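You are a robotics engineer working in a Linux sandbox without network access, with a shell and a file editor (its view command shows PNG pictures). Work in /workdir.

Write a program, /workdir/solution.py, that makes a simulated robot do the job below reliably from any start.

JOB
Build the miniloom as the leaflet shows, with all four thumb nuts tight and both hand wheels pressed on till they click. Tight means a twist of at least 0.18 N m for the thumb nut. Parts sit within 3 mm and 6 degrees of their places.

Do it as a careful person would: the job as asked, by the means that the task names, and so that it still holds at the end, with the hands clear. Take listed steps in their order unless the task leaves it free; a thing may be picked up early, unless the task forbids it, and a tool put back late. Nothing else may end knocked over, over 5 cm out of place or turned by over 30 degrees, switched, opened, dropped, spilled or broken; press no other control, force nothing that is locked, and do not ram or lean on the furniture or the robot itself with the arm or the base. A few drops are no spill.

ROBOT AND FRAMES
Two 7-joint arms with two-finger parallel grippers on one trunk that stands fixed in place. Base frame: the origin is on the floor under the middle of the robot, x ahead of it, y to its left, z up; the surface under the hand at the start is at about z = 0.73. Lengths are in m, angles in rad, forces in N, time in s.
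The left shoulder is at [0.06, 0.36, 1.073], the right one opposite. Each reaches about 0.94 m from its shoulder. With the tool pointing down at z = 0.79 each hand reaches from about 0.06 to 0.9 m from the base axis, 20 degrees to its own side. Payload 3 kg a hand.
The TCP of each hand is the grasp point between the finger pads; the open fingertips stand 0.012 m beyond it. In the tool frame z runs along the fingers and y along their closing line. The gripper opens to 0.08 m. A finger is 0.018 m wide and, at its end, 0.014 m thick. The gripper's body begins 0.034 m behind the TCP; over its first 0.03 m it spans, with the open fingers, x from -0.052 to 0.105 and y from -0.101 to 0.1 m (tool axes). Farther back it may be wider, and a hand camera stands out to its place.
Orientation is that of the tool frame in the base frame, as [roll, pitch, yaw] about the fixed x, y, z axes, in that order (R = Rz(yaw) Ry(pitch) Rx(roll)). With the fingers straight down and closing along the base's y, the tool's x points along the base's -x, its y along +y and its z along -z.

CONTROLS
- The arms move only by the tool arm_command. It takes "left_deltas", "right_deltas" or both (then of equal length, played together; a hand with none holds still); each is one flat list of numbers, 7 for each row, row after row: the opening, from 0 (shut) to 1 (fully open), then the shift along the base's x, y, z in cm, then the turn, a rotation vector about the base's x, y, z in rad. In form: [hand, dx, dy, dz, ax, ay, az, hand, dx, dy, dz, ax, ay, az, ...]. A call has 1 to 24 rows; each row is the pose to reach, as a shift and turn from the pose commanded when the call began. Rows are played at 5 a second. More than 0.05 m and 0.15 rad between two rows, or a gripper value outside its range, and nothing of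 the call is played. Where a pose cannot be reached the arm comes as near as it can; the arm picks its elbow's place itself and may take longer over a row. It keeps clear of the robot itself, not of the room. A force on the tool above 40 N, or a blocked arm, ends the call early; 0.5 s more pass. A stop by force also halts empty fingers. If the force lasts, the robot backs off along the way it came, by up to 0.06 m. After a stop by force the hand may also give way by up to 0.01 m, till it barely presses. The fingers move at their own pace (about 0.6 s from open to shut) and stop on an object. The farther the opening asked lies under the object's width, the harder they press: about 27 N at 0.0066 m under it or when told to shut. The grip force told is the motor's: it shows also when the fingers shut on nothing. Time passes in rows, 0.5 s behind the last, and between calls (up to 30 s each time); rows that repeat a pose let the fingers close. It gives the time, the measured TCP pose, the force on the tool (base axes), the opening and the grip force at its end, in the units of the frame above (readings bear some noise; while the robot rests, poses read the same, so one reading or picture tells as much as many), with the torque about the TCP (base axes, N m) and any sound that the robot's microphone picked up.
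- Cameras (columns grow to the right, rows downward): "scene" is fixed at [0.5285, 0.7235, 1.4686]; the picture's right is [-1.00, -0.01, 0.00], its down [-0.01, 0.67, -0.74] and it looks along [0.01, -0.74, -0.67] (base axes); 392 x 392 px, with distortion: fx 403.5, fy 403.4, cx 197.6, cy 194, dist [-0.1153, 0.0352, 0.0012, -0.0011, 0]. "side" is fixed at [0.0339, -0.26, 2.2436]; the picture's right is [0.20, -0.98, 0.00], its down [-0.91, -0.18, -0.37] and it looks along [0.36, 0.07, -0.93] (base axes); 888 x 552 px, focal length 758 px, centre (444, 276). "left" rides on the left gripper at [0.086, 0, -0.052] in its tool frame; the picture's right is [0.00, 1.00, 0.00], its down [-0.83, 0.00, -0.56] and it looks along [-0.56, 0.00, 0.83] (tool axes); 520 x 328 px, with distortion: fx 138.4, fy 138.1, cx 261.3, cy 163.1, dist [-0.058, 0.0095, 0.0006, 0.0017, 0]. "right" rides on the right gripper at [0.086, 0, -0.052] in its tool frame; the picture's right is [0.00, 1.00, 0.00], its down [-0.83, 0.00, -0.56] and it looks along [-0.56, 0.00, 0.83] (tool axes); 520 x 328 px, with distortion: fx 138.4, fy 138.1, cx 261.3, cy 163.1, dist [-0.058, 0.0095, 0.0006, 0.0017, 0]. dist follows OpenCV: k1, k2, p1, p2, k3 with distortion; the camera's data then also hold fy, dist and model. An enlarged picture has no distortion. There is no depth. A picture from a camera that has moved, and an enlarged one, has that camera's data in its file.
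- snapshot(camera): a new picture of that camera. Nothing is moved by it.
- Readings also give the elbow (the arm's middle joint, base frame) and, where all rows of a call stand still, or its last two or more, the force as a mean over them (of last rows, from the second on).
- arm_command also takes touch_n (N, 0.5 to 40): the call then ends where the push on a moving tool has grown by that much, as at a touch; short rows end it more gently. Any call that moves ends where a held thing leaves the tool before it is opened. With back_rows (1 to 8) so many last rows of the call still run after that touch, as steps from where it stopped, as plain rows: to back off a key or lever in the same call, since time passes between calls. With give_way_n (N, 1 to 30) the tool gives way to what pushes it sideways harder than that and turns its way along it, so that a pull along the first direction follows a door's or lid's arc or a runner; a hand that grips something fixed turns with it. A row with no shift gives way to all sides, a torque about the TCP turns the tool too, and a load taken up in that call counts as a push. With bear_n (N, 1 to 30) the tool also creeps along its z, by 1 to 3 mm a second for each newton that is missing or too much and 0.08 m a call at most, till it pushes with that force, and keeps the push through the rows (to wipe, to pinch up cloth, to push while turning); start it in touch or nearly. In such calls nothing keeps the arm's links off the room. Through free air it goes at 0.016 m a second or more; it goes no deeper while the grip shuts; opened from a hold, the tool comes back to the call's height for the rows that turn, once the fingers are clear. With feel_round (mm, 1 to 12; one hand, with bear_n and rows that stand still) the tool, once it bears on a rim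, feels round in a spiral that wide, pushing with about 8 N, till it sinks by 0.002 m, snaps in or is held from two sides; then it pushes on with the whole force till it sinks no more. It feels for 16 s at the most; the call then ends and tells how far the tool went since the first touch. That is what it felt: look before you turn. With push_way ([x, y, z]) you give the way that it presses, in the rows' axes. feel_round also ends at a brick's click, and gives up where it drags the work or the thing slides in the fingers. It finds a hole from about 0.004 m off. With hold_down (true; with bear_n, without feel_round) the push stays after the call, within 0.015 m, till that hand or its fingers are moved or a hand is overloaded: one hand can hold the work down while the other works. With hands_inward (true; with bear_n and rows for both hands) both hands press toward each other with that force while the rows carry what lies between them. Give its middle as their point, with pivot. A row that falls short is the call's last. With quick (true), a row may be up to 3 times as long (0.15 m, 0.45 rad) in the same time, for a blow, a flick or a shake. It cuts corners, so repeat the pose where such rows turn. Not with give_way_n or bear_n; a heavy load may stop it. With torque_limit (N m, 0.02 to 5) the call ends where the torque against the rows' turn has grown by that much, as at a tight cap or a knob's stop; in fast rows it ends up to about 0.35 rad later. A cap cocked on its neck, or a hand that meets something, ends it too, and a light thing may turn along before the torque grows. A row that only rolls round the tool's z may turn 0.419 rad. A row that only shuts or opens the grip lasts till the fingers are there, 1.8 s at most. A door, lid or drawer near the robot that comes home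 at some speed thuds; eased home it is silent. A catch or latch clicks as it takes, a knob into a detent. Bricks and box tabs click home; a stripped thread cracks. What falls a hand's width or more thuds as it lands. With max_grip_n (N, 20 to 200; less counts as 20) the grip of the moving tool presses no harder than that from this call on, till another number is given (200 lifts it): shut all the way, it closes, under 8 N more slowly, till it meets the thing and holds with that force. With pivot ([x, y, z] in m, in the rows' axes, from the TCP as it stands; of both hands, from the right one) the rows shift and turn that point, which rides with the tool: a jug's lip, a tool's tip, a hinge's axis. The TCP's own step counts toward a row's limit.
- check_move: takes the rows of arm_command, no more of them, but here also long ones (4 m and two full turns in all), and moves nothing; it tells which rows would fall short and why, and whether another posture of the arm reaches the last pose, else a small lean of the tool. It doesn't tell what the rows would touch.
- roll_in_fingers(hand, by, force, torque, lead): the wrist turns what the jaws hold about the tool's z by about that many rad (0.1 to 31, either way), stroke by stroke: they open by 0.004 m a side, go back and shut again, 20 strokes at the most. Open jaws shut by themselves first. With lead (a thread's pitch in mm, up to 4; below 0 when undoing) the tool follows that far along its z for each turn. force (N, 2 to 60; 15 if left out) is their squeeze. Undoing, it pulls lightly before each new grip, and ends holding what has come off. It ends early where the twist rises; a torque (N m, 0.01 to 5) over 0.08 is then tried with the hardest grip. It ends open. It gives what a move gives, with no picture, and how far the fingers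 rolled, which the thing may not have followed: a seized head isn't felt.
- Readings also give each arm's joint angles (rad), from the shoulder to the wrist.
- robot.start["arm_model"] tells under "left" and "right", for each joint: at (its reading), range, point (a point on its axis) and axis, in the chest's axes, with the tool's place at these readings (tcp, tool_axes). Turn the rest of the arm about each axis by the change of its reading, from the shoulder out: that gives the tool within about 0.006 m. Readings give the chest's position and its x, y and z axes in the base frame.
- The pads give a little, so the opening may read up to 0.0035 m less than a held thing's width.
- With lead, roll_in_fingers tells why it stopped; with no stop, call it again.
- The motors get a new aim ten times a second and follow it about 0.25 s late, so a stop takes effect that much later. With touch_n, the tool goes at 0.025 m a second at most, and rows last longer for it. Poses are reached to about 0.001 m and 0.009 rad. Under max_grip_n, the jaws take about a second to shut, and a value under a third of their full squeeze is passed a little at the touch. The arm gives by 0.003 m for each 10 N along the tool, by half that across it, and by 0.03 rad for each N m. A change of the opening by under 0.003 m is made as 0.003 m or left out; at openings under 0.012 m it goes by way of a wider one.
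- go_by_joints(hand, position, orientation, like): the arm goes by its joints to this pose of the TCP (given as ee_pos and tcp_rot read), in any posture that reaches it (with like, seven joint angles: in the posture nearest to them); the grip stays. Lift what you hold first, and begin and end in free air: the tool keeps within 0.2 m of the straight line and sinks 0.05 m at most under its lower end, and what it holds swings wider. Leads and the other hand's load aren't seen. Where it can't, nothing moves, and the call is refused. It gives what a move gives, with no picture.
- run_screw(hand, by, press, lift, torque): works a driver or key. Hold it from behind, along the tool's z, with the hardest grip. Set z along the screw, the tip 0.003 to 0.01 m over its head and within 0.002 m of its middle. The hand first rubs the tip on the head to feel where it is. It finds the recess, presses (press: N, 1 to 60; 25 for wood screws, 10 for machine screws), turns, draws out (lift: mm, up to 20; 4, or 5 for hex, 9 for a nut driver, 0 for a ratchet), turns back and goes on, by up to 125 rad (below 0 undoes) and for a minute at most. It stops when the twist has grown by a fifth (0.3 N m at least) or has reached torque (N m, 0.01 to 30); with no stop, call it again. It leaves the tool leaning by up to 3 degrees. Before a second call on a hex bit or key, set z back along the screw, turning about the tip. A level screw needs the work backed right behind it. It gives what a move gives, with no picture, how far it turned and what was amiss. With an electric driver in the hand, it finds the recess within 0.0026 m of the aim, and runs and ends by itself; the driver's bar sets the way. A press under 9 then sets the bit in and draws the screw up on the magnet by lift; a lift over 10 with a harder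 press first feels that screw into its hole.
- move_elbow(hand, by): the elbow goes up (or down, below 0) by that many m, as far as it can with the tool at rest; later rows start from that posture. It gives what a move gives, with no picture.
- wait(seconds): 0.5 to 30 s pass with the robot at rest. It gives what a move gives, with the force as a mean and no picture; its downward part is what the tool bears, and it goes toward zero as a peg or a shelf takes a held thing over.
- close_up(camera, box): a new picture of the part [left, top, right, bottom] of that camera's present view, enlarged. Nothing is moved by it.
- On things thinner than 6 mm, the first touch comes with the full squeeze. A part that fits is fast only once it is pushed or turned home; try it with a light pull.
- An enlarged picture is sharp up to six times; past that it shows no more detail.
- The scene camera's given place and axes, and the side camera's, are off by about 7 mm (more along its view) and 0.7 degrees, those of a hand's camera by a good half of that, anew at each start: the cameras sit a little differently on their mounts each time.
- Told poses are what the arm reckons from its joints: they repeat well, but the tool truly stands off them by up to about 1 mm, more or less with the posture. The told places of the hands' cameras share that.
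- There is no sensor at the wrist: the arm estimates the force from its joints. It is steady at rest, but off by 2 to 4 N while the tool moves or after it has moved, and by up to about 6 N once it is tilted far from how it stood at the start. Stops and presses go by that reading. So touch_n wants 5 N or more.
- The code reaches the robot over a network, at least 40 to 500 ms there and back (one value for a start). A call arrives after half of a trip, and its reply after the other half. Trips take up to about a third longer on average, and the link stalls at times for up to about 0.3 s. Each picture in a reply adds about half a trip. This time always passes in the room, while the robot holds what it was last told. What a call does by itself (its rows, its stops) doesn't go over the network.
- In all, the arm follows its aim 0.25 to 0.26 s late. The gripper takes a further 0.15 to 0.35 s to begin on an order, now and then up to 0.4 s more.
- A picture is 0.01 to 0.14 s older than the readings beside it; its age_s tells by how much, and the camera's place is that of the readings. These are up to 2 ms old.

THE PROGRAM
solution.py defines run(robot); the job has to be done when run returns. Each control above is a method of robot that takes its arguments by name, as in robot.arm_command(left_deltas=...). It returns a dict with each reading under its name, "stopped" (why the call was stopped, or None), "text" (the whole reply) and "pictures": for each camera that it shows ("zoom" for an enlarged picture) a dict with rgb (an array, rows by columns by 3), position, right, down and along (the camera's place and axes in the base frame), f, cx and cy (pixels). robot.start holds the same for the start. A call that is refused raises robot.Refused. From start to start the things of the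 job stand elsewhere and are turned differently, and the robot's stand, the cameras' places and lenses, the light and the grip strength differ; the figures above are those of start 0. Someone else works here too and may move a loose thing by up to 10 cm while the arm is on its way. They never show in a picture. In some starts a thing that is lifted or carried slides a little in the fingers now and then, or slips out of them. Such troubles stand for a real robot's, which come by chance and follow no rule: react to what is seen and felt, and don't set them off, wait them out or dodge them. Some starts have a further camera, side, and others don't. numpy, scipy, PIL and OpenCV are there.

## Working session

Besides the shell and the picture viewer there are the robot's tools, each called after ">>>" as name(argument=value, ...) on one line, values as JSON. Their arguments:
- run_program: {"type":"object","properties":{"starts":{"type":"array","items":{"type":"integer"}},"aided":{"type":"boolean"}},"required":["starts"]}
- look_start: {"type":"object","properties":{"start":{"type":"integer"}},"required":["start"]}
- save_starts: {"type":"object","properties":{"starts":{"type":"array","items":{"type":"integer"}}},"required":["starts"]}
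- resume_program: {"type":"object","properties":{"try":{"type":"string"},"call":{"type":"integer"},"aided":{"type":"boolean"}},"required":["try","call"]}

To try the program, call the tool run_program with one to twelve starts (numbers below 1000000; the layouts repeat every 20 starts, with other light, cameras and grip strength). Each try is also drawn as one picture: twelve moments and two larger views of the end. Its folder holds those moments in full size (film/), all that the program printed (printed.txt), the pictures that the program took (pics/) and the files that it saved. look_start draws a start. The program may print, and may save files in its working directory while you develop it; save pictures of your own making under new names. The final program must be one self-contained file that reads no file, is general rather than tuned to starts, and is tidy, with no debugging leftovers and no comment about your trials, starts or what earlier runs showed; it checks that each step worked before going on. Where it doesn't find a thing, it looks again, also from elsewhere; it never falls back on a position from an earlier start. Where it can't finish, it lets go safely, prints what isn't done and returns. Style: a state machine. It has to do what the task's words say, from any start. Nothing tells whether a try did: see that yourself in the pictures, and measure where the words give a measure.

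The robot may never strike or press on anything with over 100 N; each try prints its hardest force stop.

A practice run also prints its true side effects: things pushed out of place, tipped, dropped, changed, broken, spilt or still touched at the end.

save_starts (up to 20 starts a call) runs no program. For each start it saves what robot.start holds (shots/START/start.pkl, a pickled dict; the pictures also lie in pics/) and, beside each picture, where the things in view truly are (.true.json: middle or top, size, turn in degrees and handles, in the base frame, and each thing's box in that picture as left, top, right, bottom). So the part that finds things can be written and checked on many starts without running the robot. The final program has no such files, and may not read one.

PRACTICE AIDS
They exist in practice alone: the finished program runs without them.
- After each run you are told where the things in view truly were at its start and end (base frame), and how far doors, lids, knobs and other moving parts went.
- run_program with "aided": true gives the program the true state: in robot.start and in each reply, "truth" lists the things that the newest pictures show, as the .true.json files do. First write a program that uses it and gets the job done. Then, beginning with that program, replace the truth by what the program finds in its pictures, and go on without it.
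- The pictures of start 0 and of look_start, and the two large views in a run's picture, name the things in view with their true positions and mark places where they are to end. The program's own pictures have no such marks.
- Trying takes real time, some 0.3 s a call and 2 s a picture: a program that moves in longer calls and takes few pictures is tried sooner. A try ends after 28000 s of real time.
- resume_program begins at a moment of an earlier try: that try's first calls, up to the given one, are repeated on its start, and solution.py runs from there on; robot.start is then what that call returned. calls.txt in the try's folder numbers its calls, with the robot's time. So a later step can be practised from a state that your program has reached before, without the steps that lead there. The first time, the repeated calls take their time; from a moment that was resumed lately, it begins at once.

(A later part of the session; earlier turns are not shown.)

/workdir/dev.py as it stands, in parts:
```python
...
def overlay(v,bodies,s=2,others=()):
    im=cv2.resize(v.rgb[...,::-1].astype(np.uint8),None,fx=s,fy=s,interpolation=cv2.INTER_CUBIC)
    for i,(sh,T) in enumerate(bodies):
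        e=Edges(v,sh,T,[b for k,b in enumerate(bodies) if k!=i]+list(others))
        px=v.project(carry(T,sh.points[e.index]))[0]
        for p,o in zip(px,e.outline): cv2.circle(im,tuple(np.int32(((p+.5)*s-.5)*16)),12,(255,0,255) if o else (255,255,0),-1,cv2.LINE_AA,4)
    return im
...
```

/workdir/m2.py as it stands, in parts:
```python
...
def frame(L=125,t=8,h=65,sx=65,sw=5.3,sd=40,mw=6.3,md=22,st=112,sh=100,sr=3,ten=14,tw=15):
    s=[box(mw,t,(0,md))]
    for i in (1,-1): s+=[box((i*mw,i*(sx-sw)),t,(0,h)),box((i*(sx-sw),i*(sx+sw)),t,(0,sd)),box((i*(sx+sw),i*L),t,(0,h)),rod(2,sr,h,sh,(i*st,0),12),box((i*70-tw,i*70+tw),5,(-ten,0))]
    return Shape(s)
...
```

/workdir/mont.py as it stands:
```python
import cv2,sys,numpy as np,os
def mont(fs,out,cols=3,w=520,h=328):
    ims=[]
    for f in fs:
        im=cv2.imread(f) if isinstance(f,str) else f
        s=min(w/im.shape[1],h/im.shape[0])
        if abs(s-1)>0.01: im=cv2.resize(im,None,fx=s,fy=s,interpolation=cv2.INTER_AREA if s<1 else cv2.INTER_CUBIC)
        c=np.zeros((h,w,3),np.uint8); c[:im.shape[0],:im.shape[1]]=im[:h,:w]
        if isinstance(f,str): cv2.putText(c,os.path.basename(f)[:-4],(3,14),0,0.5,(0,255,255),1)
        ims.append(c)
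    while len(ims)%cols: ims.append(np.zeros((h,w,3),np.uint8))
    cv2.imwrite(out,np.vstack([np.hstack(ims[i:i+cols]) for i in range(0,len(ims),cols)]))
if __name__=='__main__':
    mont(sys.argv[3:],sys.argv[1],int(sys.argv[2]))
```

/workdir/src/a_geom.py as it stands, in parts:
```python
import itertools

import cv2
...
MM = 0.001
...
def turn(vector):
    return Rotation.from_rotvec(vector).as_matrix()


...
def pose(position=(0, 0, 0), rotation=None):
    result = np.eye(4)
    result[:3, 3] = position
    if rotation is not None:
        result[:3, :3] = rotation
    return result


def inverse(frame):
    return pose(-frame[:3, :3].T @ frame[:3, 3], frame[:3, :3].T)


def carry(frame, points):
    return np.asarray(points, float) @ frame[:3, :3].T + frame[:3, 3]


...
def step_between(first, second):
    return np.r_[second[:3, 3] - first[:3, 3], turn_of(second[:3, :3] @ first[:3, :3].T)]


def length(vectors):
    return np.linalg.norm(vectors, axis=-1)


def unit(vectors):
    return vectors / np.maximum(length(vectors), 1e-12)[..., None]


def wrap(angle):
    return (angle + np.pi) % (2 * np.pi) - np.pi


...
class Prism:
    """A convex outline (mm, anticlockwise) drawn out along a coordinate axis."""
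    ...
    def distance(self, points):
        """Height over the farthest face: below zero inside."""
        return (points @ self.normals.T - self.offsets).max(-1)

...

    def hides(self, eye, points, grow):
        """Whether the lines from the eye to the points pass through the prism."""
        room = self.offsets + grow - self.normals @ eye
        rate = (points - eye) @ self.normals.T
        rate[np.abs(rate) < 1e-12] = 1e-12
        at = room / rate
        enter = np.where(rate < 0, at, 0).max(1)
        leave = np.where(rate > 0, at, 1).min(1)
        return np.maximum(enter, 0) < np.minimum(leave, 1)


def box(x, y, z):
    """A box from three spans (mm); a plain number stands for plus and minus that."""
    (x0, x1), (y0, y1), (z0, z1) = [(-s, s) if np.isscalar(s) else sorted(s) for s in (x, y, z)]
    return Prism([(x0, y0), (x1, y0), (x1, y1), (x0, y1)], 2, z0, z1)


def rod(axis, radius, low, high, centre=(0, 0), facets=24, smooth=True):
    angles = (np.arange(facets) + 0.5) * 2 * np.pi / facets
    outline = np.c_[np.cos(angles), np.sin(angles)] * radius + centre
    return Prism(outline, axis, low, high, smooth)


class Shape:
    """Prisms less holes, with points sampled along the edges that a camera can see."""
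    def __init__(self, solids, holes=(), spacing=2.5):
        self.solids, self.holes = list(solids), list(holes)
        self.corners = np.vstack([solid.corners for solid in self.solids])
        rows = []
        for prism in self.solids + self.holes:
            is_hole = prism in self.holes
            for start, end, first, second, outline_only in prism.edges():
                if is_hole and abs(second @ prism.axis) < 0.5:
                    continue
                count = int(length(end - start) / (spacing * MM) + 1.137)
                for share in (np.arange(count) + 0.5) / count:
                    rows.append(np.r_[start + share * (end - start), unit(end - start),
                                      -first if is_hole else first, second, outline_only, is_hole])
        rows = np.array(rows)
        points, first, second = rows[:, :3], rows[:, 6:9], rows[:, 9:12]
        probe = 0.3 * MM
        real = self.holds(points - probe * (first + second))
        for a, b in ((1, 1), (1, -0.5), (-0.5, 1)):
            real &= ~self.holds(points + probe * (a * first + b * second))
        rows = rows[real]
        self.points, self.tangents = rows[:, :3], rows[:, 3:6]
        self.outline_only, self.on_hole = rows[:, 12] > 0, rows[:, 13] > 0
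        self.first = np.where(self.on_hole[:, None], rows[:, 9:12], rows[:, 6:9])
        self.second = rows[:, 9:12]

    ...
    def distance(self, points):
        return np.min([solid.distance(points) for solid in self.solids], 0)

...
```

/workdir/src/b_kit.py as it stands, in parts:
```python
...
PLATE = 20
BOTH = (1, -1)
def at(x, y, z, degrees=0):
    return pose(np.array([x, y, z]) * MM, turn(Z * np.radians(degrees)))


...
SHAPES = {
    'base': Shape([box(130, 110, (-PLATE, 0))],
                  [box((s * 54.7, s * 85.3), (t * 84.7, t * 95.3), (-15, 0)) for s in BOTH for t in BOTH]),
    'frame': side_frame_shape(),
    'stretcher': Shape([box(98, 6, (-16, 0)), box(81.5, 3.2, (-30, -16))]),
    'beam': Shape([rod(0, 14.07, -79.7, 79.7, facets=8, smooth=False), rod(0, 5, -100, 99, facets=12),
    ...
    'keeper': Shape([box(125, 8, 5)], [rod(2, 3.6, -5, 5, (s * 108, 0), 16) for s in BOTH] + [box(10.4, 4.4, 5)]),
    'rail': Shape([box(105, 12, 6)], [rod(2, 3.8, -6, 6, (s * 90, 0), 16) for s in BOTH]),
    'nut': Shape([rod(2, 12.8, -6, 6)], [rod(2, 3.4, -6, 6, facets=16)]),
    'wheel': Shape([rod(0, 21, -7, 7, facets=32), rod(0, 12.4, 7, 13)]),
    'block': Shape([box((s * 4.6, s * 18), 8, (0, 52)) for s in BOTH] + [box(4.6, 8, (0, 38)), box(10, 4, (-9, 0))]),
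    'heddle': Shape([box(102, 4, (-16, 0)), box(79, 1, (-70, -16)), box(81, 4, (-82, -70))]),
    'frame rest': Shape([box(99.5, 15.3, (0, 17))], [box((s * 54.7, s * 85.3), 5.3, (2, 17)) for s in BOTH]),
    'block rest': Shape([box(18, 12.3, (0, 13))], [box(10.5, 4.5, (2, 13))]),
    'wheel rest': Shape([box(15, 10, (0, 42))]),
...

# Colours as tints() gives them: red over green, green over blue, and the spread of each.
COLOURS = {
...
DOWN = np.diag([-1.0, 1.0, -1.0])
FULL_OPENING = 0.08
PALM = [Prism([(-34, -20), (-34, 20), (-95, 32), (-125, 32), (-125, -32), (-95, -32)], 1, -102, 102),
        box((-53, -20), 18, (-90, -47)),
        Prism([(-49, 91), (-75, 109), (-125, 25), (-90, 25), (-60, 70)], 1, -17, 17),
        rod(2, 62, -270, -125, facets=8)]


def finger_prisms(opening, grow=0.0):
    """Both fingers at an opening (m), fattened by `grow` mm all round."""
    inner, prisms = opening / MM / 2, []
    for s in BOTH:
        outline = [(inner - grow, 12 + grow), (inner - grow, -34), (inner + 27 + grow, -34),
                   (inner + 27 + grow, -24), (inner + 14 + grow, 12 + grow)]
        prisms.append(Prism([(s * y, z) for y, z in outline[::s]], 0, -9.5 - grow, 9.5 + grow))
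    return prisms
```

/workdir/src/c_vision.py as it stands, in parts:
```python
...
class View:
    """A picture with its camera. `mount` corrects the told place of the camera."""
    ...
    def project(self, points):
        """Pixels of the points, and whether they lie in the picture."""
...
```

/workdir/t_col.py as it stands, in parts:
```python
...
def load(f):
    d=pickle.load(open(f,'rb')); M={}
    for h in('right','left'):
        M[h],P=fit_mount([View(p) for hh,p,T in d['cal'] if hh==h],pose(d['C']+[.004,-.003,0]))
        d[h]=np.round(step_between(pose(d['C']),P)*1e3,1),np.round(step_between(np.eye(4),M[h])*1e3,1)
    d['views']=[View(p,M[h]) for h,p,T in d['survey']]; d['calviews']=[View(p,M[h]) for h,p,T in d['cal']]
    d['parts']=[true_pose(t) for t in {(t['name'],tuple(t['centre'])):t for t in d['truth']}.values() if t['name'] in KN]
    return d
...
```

View /workdir/pics/o.png

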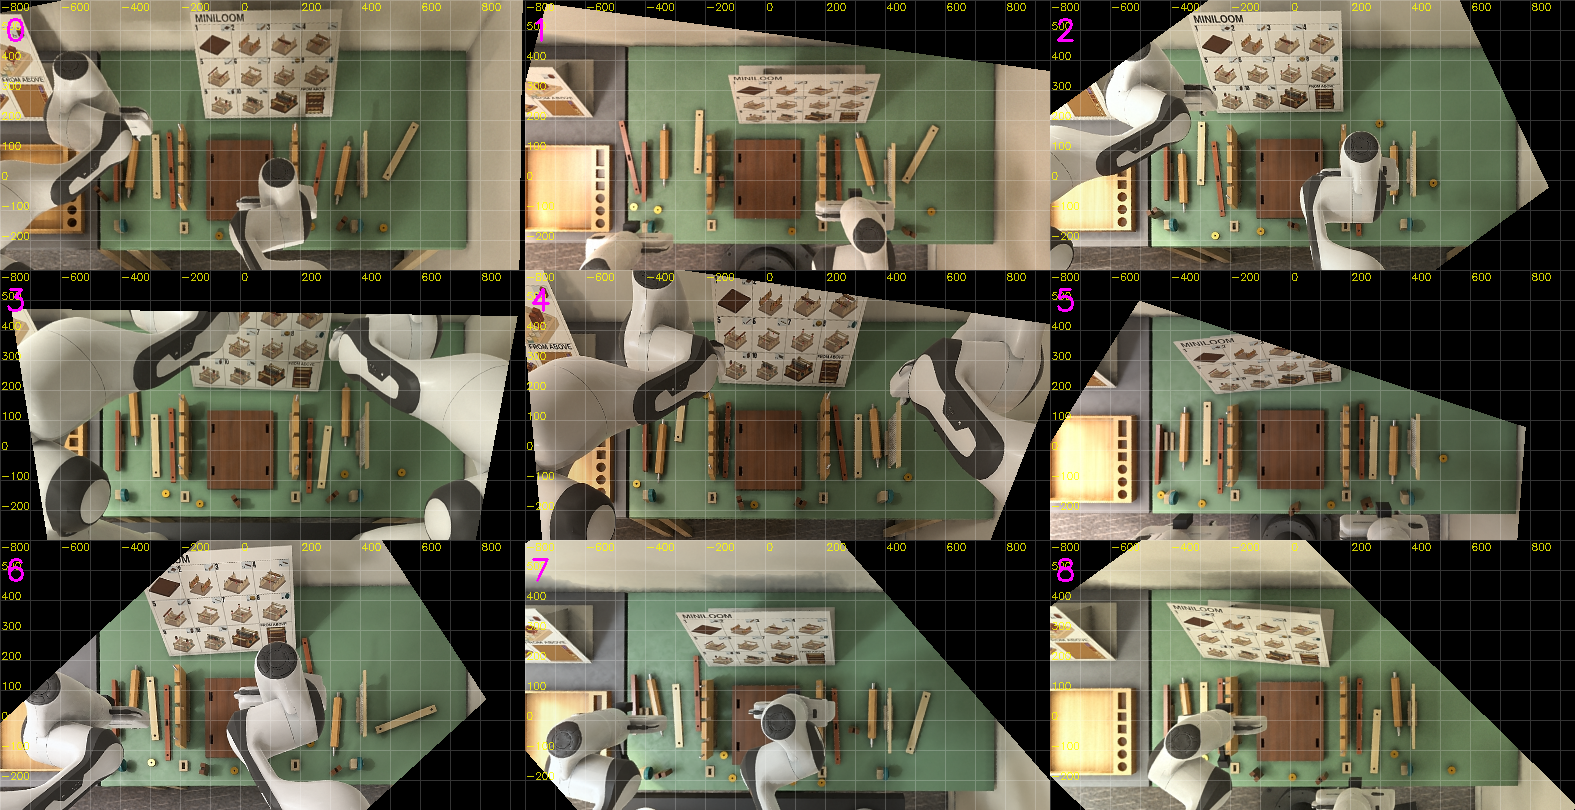

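```bash
cd /workdir && cat > /tmp/l.py <<'E'
import sys; sys.path.insert(0,'/workdir')
from t_col import *
ims=[]
for f in sorted(glob.glob('runs/*/survey.pkl'))[:4]:
    d=load(f); C=pose(d['C']); vs=d['views']+d['calviews']; best=[]
    for lean in (18,20,22,25,28):
      for w in (210,214):
        sh=Shape([box((0,3),w,(0,300))],spacing=8); L=pose((0,0,0),turn(Y*np.radians(lean)))
        F=max((fit([(sh,L)],C@at(210,y,-20),vs,[],(30,40,.1,.01,.01,6),(25,15,8,4,3)) for y in ([-90,-45,0,45,90] if not best else [best[-1][3][1]])),key=lambda F:F.quality)
        best.append((round(F.quality,2),lean,w,np.round(step_between(C,F.frame)*1e3)[[0,1,5]],F.frame@L))
    best.sort(key=lambda b:-b[0]); print([b[:4] for b in best[:3]])
    r=[]
    for h in (20,30,35,40,45,50,60):
        F=fit([(Shape([box(150,(0,300),(h-1,h))],spacing=6),np.eye(4))],C@at(-5,505,-20),d['views'][6:],[],(20,20,.1,.01,.01,4),(15,8,4,3,2)); r.append((h,round(F.quality,2),np.round(step_between(C,F.frame)*1e3)[[0,1,5]].tolist()))
    print(r)
    ims.append(overlay(d['views'][1],[(sh,best[0][4])],1))
ims+=[d['views'][6].rgb[...,::-1].astype(np.uint8),d['views'][7].rgb[...,::-1].astype(np.uint8)]
mont(ims,'pics/o.png',3)
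E
python3 /tmp/l.py
```

```text
[(np.float64(0.26), 22, 210, array([200.,  27.,  22.])), (np.float64(0.25), 20, 210, array([201.,  28.,  13.])), (np.float64(0.25), 22, 214, array([200.,  22.,  22.]))]
[(20, np.float64(0.17), [-13.0, 500.0, 21.0]), (30, np.float64(0.41), [-15.0, 517.0, -1.0]), (35, np.float64(0.34), [-15.0, 514.0, -8.0]), (40, np.float64(0.42), [-15.0, 511.0, -13.0]), (45, np.float64(0.4), [-14.0, 510.0, -6.0]), (50, np.float64(0.45), [-13.0, 508.0, 1.0]), (60, np.float64(0.29), [-11.0, 505.0, 12.0])]
[(np.float64(0.4), 20, 210, array([199., -97.,  53.])), (np.float64(0.4), 22, 210, array([199., -97.,  53.])), (np.float64(0.39), 18, 210, array([199., -96.,  54.]))]
[(20, np.float64(0.19), [-14.0, 504.0, 20.0]), (30, np.float64(0.4), [-15.0, 518.0, 1.0]), (35, np.float64(0.41), [-15.0, 516.0, -4.0]), (40, np.float64(0.37), [-15.0, 513.0, -12.0]), (45, np.float64(0.38), [-14.0, 512.0, -3.0]), (50, np.float64(0.32), [-13.0, 511.0, 5.0]), (60, np.float64(0.31), [-13.0, 506.0, -4.0])]
[(np.float64(0.45), 25, 210, array([212., -50., -46.])), (np.float64(0.44), 22, 210, array([212., -50., -46.])), (np.float64(0.44), 28, 210, array([212., -51., -46.]))]
[(20, np.float64(0.23), [-15.0, 502.0, 16.0]), (30, np.float64(0.53), [-15.0, 518.0, 2.0]), (35, np.float64(0.47), [-15.0, 516.0, 2.0]), (40, np.float64(0.4), [-13.0, 515.0, 9.0]), (45, np.float64(0.29), [-12.0, 513.0, 16.0]), (50, np.float64(0.3), [-12.0, 512.0, 21.0]), (60, np.float64(0.39), [-11.0, 506.0, 12.0])]
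[(np.float64(0.51), 28, 210, array([196., -17.,  10.])), (np.float64(0.42), 28, 214, array([198., -13.,  -0.])), (np.float64(0.4), 20, 210, array([199., -17.,  10.]))]
[(20, np.float64(0.2), [-13.0, 502.0, 12.0]), (30, np.float64(0.42), [-13.0, 517.0, -0.0]), (35, np.float64(0.25), [-13.0, 514.0, -7.0]), (40, np.float64(0.28), [-13.0, 512.0, -8.0]), (45, np.float64(0.33), [-12.0, 510.0, -2.0]), (50, np.float64(0.26), [-9.0, 511.0, 21.0]), (60, np.float64(0.31), [-10.0, 504.0, -1.0])]
```

View /workdir/pics/o.png

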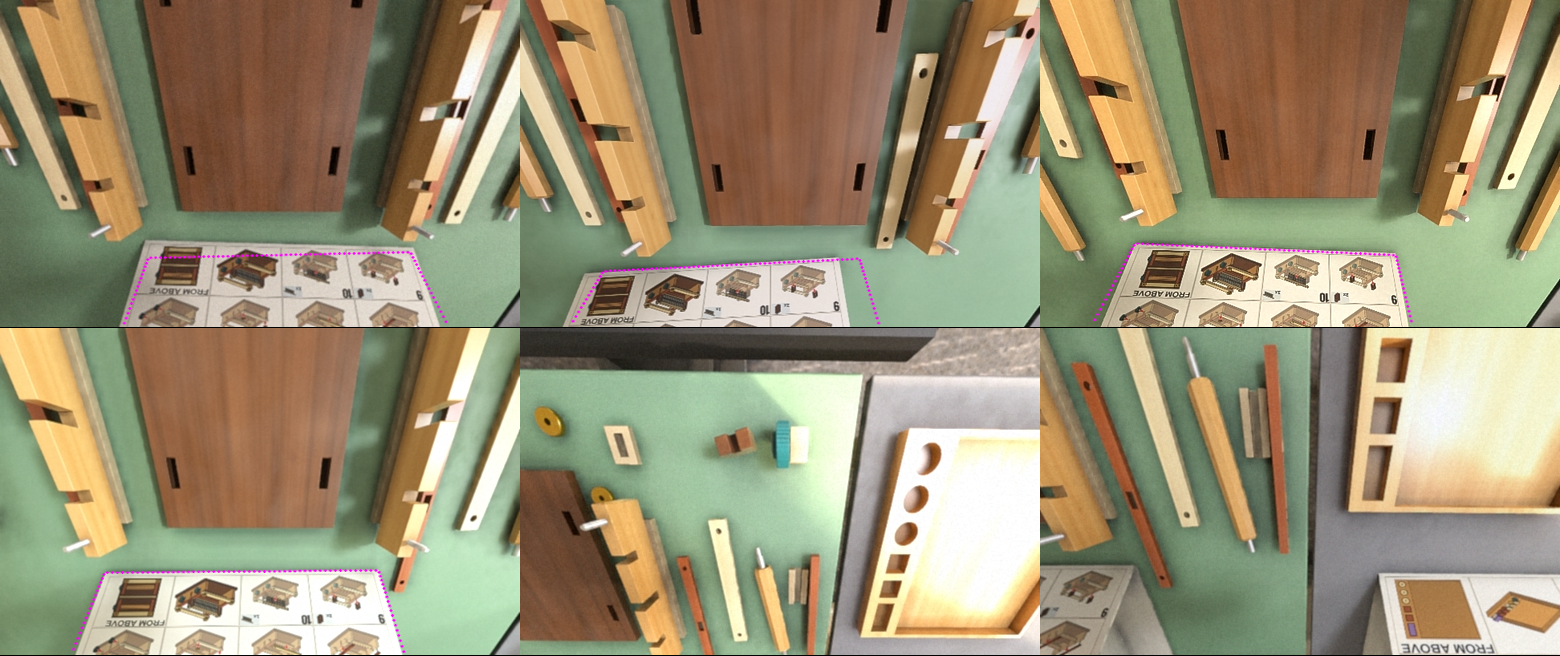

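```bash
cd /workdir
python3 - <<'E'
import re
p='src/a_geom.py'; s=open(p).read()
s=s.replace('''    def hides(self, eye, points, grow):
        """Whether the lines''','''    def skin(self, spacing):
        """Points all over the surface."""
        def spread(first, second):
            return np.linspace(first, second, int(length(second - first).max() / spacing) + 2)

        ring = self.rings[0]
        rim = np.vstack([spread(a, b)[1:] for a, b in zip(ring, np.roll(ring, -1, 0))])
        grid = np.stack(np.meshgrid(*[np.arange(a, b + 1e-9, 1.5 * spacing)
                                      for a, b in zip(ring.min(0), ring.max(0))]), -1).reshape(-1, 3)
        cap, rise = grid[self.distance(grid) < 1e-6], self.rings[1][0] - ring[0]
        return np.vstack([spread(rim, rim + rise).reshape(-1, 3), cap, cap + rise])

    def hides(self, eye, points, grow):
        """Whether the lines''')
s=s.replace('''        rows = []
        for prism in self.solids + self.holes:''','''        self.skin = np.vstack([solid.skin(2 * spacing * MM) for solid in self.solids])
        rows = []
        for prism in self.solids + self.holes:''')
s=s.replace("import itertools\n","import functools\nimport itertools\n")
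open(p,'w').write(s)
p='src/b_kit.py'; s=open(p).read()
s=s.replace('''for s in BOTH]),
}

# The kit's''','''for s in BOTH]),
    'leaflet': Shape([Prism([(0, 0), (274, 115), (274, 120), (0, 120)], 1, -212, 212)], spacing=7),
    'tray': Shape([box(155, (0, 300), (0, 33))], spacing=6),
    'wall': Shape([box(500, 10, (0, 600))], spacing=10),
}

# The kit's''')
s=s.replace('''RESTING = [('heddle\'''','''SURROUNDINGS = [('tray', at(-15, 512, -PLATE)), ('leaflet', at(195, 725, -PLATE)), ('wall', at(0, -830, -PLATE))]
TABLE_LOW, TABLE_HIGH = np.array([-0.222, -0.752]), np.array([0.425, 0.462])
RESTING = [('heddle\'''')
s=s.replace('''# Colours as''','''# The leaflet's steps, in order: the kind of part and its seats in the loom.
SEATS = {
    'frame': [at(0, s * 90, 0) for s in BOTH],
    'stretcher': [at(0, 0, 38, 90)],
    'beam': [at(s * 65, 0, 44.7, -90) for s in BOTH],
    'keeper': [at(0, s * 90, 70) for s in BOTH],
    'rail': [at(s * 108, 0, 81, 90) for s in BOTH],
    'nut': [at(s * 108, t * 90, 93) for s in BOTH for t in BOTH],
    'wheel': [at(s * 65, -107, 44.7, -90) for s in BOTH],
    'block': [at(0, s * 90, 75) for s in BOTH],
    'heddle': [at(0, 0, 129, 90)],
}

# How far short of its seat a part first meets the loom, and where it meets it again.
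ENTRIES = {'frame': (14,), 'stretcher': (57,), 'beam': (34,), 'keeper': (35,), 'rail': (25,), 'nut': (13,),
           'wheel': (13,), 'block': (9,), 'heddle': (80, 14)}

# Colours as''')
s=s[:s.index("def finger_prisms")]+'''@functools.lru_cache(maxsize=None)
def fingers(opening):
    """Both fingers at an opening in whole mm."""
    inner = opening / 2
    outline = [(inner, 12), (inner, -34), (inner + 27, -34), (inner + 27, -24), (inner + 14, 12)]
    return Shape([Prism([(s * y, z) for y, z in outline[::s]], 0, -9.5, 9.5) for s in BOTH], spacing=6)
'''
s=s.replace('''PALM = [Prism([(-34, -20), (-34, 20), (-95, 32), (-125, 32), (-125, -32), (-95, -32)], 1, -102, 102),
        box((-53, -20), 18, (-90, -47)),
        Prism([(-49, 91), (-75, 109), (-125, 25), (-90, 25), (-60, 70)], 1, -17, 17),
        rod(2, 62, -270, -125, facets=8)]''','''PALM = Shape([Prism([(-34, -20), (-34, 20), (-95, 32), (-125, 32), (-125, -32), (-95, -32)], 1, -102, 102),
              box((-53, -20), 18, (-90, -47)),
              Prism([(-49, 91), (-75, 109), (-125, 25), (-90, 25), (-60, 70)], 1, -17, 17),
              rod(2, 62, -270, -125, facets=8)], spacing=7)''')
open(p,'w').write(s)
E
cat > src/d_arm.py <<'E'


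# ---------------------------------------------------------------- the arms

SHOULDERS = {'left': np.array([0.06, 0.36, 1.073]), 'right': np.array([0.06, -0.36, 1.073])}
SIDES = {'left': 1, 'right': -1}
PARKED = {'left': pose((0.32, 0.70, 1.12), DOWN), 'right': pose((0.42, -0.56, 1.14), DOWN)}
WRIST_MIDDLE, WRIST_SWING = -0.785, 2.7
FLANGE = 0.207


def reach_margin(hand, tool):
    """How far (m) a tool pose lies inside the arm's reach; the wrist's roll counts 0.1 m a radian."""
    out = (tool[:3, 3] - FLANGE * tool[:3, 2] - SHOULDERS[hand]) @ tool[:3, :3]
    span = np.hypot(out[2], np.hypot(out[0], out[1]) - 0.088)
    roll = wrap(SIDES[hand] * np.arctan2(-out[1], -out[0]) - WRIST_MIDDLE)
    return min(0.71 - span, span - 0.2, 0.1 * (WRIST_SWING - abs(roll)))


def lean_and_yaw(hand, tool):
    """Splits a tool pose into a lean and a yaw, the yaw counted the way the wrist can go."""
    along = tool[:3, 2]
    lean = unit(np.cross(-Z, along)) * np.arccos(np.clip(-along[2], -1, 1))
    level = turn(-lean) @ tool[:3, :3] @ DOWN
    out = tool[:3, 3] - FLANGE * along - SHOULDERS[hand]
    middle = np.arctan2(out[1], out[0]) + SIDES[hand] * WRIST_MIDDLE
    return lean, middle + wrap(np.arctan2(level[1, 0], level[0, 0]) - middle)


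def between(hand, first, second, stride, swing=0.13):
    """Poses from the first (left out) to the second in even steps."""
    (lean0, yaw0), (lean1, yaw1) = lean_and_yaw(hand, first), lean_and_yaw(hand, second)
    if abs(wrap(yaw1 - yaw0)) < 0.1 and length(second[:2, 3] - first[:2, 3]) < 0.05:
        yaw1 = yaw0 + wrap(yaw1 - yaw0)
    shift = second[:3, 3] - first[:3, 3]
    count = int(np.ceil(max(length(shift) / stride, np.hypot(length(lean1 - lean0), yaw1 - yaw0) / swing, 1e-3)))
    return [pose(first[:3, 3] + share * shift,
                 turn(lean0 + share * (lean1 - lean0)) @ turn(Z * (yaw0 + share * (yaw1 - yaw0))) @ DOWN)
            for share in np.arange(1, count + 1) / count]


def through(hand, corners, stride, swing=0.13, dwell=0):
    """Even steps through the corners (the first left out), repeating each corner `dwell` times."""
    return [step for first, second in zip(corners, corners[1:])
            for step in between(hand, first, second, stride, swing) + [second] * dwell]


class Arm:
    """One arm with its gripper and camera. Moves count from the measured pose, which evens out sag."""

    def __init__(self, robot, hand):
        self.robot, self.hand = robot, hand
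        self.opening, self.mount = FULL_OPENING, np.eye(4)
        self.read(robot.start)
        self.lens = View(robot.start['pictures'][hand])
        self.lens_tool = self.pose

    def read(self, reply):
        """Takes in a reply and returns why its call was stopped, or None."""
        self.text = reply.get('text', '')
        self.pose = pose(reply[self.hand + '_ee_pos'],
                         Rotation.from_euler('xyz', reply[self.hand + '_tcp_rot']).as_matrix())
        self.width = reply[self.hand + '_grip_width']
        self.force = np.array(reply[self.hand + '_force'])
        return reply.get('stopped')

    def rows(self, origin, poses):
        rows = [np.r_[self.opening / FULL_OPENING, step_between(origin, step) * (100, 100, 100, 1, 1, 1)]
                for step in poses]
        return {self.hand + '_deltas': np.concatenate(rows).tolist()}

    def play(self, poses, **options):
        """Runs through the poses and returns why it stopped short, or None."""
        origin = self.pose
        for first in range(0, len(poses), 22):
            batch = poses[first:first + 22]
            stopped = self.read(self.robot.arm_command(**self.rows(origin, batch), **options))
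            origin = batch[-1]
            if stopped:
                return stopped
            if length(step_between(origin, self.pose) * (1, 1, 1, 0.2, 0.2, 0.2)) > 0.025:
                return 'the arm fell short'
        return None

    def move(self, *corners, stride=0.04, **options):
        return self.play(through(self.hand, [self.pose, *corners], stride, dwell=1), **options)

    def can_follow(self, corners):
        steps = through(self.hand, [self.pose, *corners], 1.0, 1.2)
        try:
            return 'fall short' not in self.robot.check_move(**self.rows(self.pose, steps[:24]))['text']
        except self.robot.Refused:
            return False

    def grip(self, opening):
        self.opening = min(opening, FULL_OPENING)
        self.play([self.pose] * 4)

    def look(self, points=None, window=None):
        """A view enlarged to the window or to the points; with neither, the whole picture."""
        if points is not None:
            pixels = self.lens.project(carry(self.lens_tool @ inverse(self.pose), points))[0]
            size = np.array(self.lens.rgb.shape[1::-1])
            low = np.clip(pixels.min(0) - 12, 0, size - 70)
            window = np.r_[low, np.clip(pixels.max(0) + 12, low + 70, size)]
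        if window is None:
            reply = self.robot.snapshot(camera=self.hand)
        else:
            reply = self.robot.close_up(camera=self.hand, box=[int(value) for value in window])
        picture = reply['pictures'][self.hand if window is None else 'zoom']
        return View(picture, self.mount, [(fingers(round(self.width / MM)), self.pose), (PALM_BODY, self.pose)])
E
python3 - <<'E'
p='/workdir/src/b_kit.py'; s=open(p).read()
s=s.replace("facets=8)], spacing=7)\n","facets=8)], spacing=7)\nPALM_BODY = Shape(PALM.solids[:1], spacing=20)\n")
open(p,'w').write(s)
E
python3 -c "
import time;t=time.time()
from dev import *
print(time.time()-t,{k:len(s.skin) for k,s in SHAPES.items()},len(PALM.skin),len(fingers(20).skin))
for sh in [PALM,fingers(20),SHAPES['leaflet']]:
  for p in sh.solids: print(np.round(np.abs((p.rings[0]*p.sides).sum(1)-p.offsets[:-2]).max()*1e3,2),end=' ')
"; cat x_t.py | head -30; tail -15 runs/008_start3/printed.txt | cut -c1-420
```

```text
0.5874061584472656 {'base': 3276, 'frame': 2780, 'stretcher': 862, 'beam': 1354, 'keeper': 644, 'rail': 616, 'nut': 112, 'wheel': 264, 'block': 534, 'heddle': 1746, 'frame rest': 740, 'block rest': 144, 'wheel rest': 270, 'stretcher rest': 328, 'heddle rest': 468, 'leaflet': 1742, 'tray': 1028, 'wall': 3460} 1008 102
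0.0 0.0 0.0 0.0 0.0 0.0 0.0 def run(robot):
    L,R=A0(robot,'left'),A0(robot,'right')
    C=np.array([.405,.065,.75])
    L.move(PARKED['left']); T=pose(C+[0,0,.1],DOWN); print(R.move(shifted(T,Z*.1)),R.move(T,2))
    def err(): return np.round(step_between(R.aim,R.T)*1e3,1)
    for i in range(2): R.take(robot.wait(seconds=.5)); print('w',err())
    for d in ([.0005,0,0,0,0,0],[-.0005,0,0,0,0,0],[0,.0005,0,0,0,0],[0,-.001,0,0,0,0],[0,0,0,0,0,.005],[0,0,0,0,0,-.005],[0,0,0,0,0,-.005],[0,0,0,0,0,-.005],[0,0,-.03,0,0,0]):
        print(np.array(d)*1e3,R.move(nudged(R.aim,np.array(d)),1,.005))
    def chk(a,Ts):
        rows=[]
        for p in Ts:
            d=step_between(a.aim,p); rows+=[1,*(d[:3]*100),*d[3:]]
        r=robot.check_move(**{a.h+'_deltas':[float(x) for x in rows]}); print({k:v for k,v in r.items() if k not in('truth','pictures')})
    Q=turn(X*.52)@turn(Z*1.57)@DOWN
    chk(R,[pose((.25,.435,.9),Q),pose((.25,.435,.767),Q)])
    chk(R,[pose((.5,0,.9),Q),pose((.95,0,.767),Q)])
    chk(L,[pose((.26,.314,.9),DOWN),pose((.26,.314,.744),DOWN)])
    chk(L,[pose((.763,.005,.9),DOWN),pose((.763,.005,.85),DOWN),pose((.773,.005,.85),DOWN),pose((.783,.005,.85),DOWN)])
    R.g=0; R.move(pose(C+[0,0,.02],DOWN),3); print(R.last['right_force'])
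    R.move(pose(C+[0,0,.005],DOWN),1,.002,touch_n=6); print(R.last['text'][:200]); print(R.T[:3,3]-C,R.last['right_force'],R.last.keys())
    R.take(robot.wait(seconds=.5)); print(R.T[:3,3]-C,R.last['right_force'])
    for i in range(3): R.move(shifted(R.aim,-Z*.002),2); print(R.T[:3,3]-C,R.last['right_force'])
    R.move(pose(C+[0,0,.04],DOWN)); R.move(pose(C+[-.145,-.07,.04],DOWN)); R.move(pose(C+[-.145,-.07,.0],DOWN)); print(R.T[:3,3]-C)
    R.move(pose(C+[-.125,-.07,.0],DOWN),1,.002,touch_n=28); print(R.T[:3,3]-C,R.last['right_force'])
left_ee_pos: [0.3196, 0.7001, 1.1201]
left_tcp_rot: [3.142, 0.0, 3.14]
left_force: [0.7, -0.6, 0.1]
left_wrist_torque: [0.22, 0.03, -0.12]
left_grip_width: 0.08
left_gripper_force: 0.1
le
[0.0005 0.     0.0124] [0.4, -1.2, -0.1] dict_keys(['stopped', 'text', 'time_s', 'left_ee_pos', 'left_tcp_rot', 'left_force', 'left_wrist_torque', 'left_grip_width', 'left_gripper_force', 'left_joint angles', 'left_elbow', 'right_ee_pos', 'right_tcp_rot', 'right_force', 'right_wrist_torque', 'right_grip_width', 'right_gripper_force', 'right_joint angles', 'right_elbow', "right joints allow a turn about the tool's z o
[0.0006 0.0001 0.0123] [0.4, -1.1, -0.1]
[0.0008 0.0003 0.0123] [0.7, -2.3, 5.0]
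[0.0008 0.0003 0.0123] [1.3, -4.0, 9.7]
[0.0008 0.0003 0.0123] [0.2, -5.6, 14.6]
STOP right stopped in row 2 (right hand): the force on the tool passed its limit at 40 N (the readings are from after the stop); the commanded pose is now the measured one [-0.0005      0.0004      0.0063      0.00358906 -0.00200645 -0.00358906]
[-0.1455 -0.0696  0.0063]
[-0.1261 -0.0697  0.0006] [-5.9, -2.5, 3.9]
```

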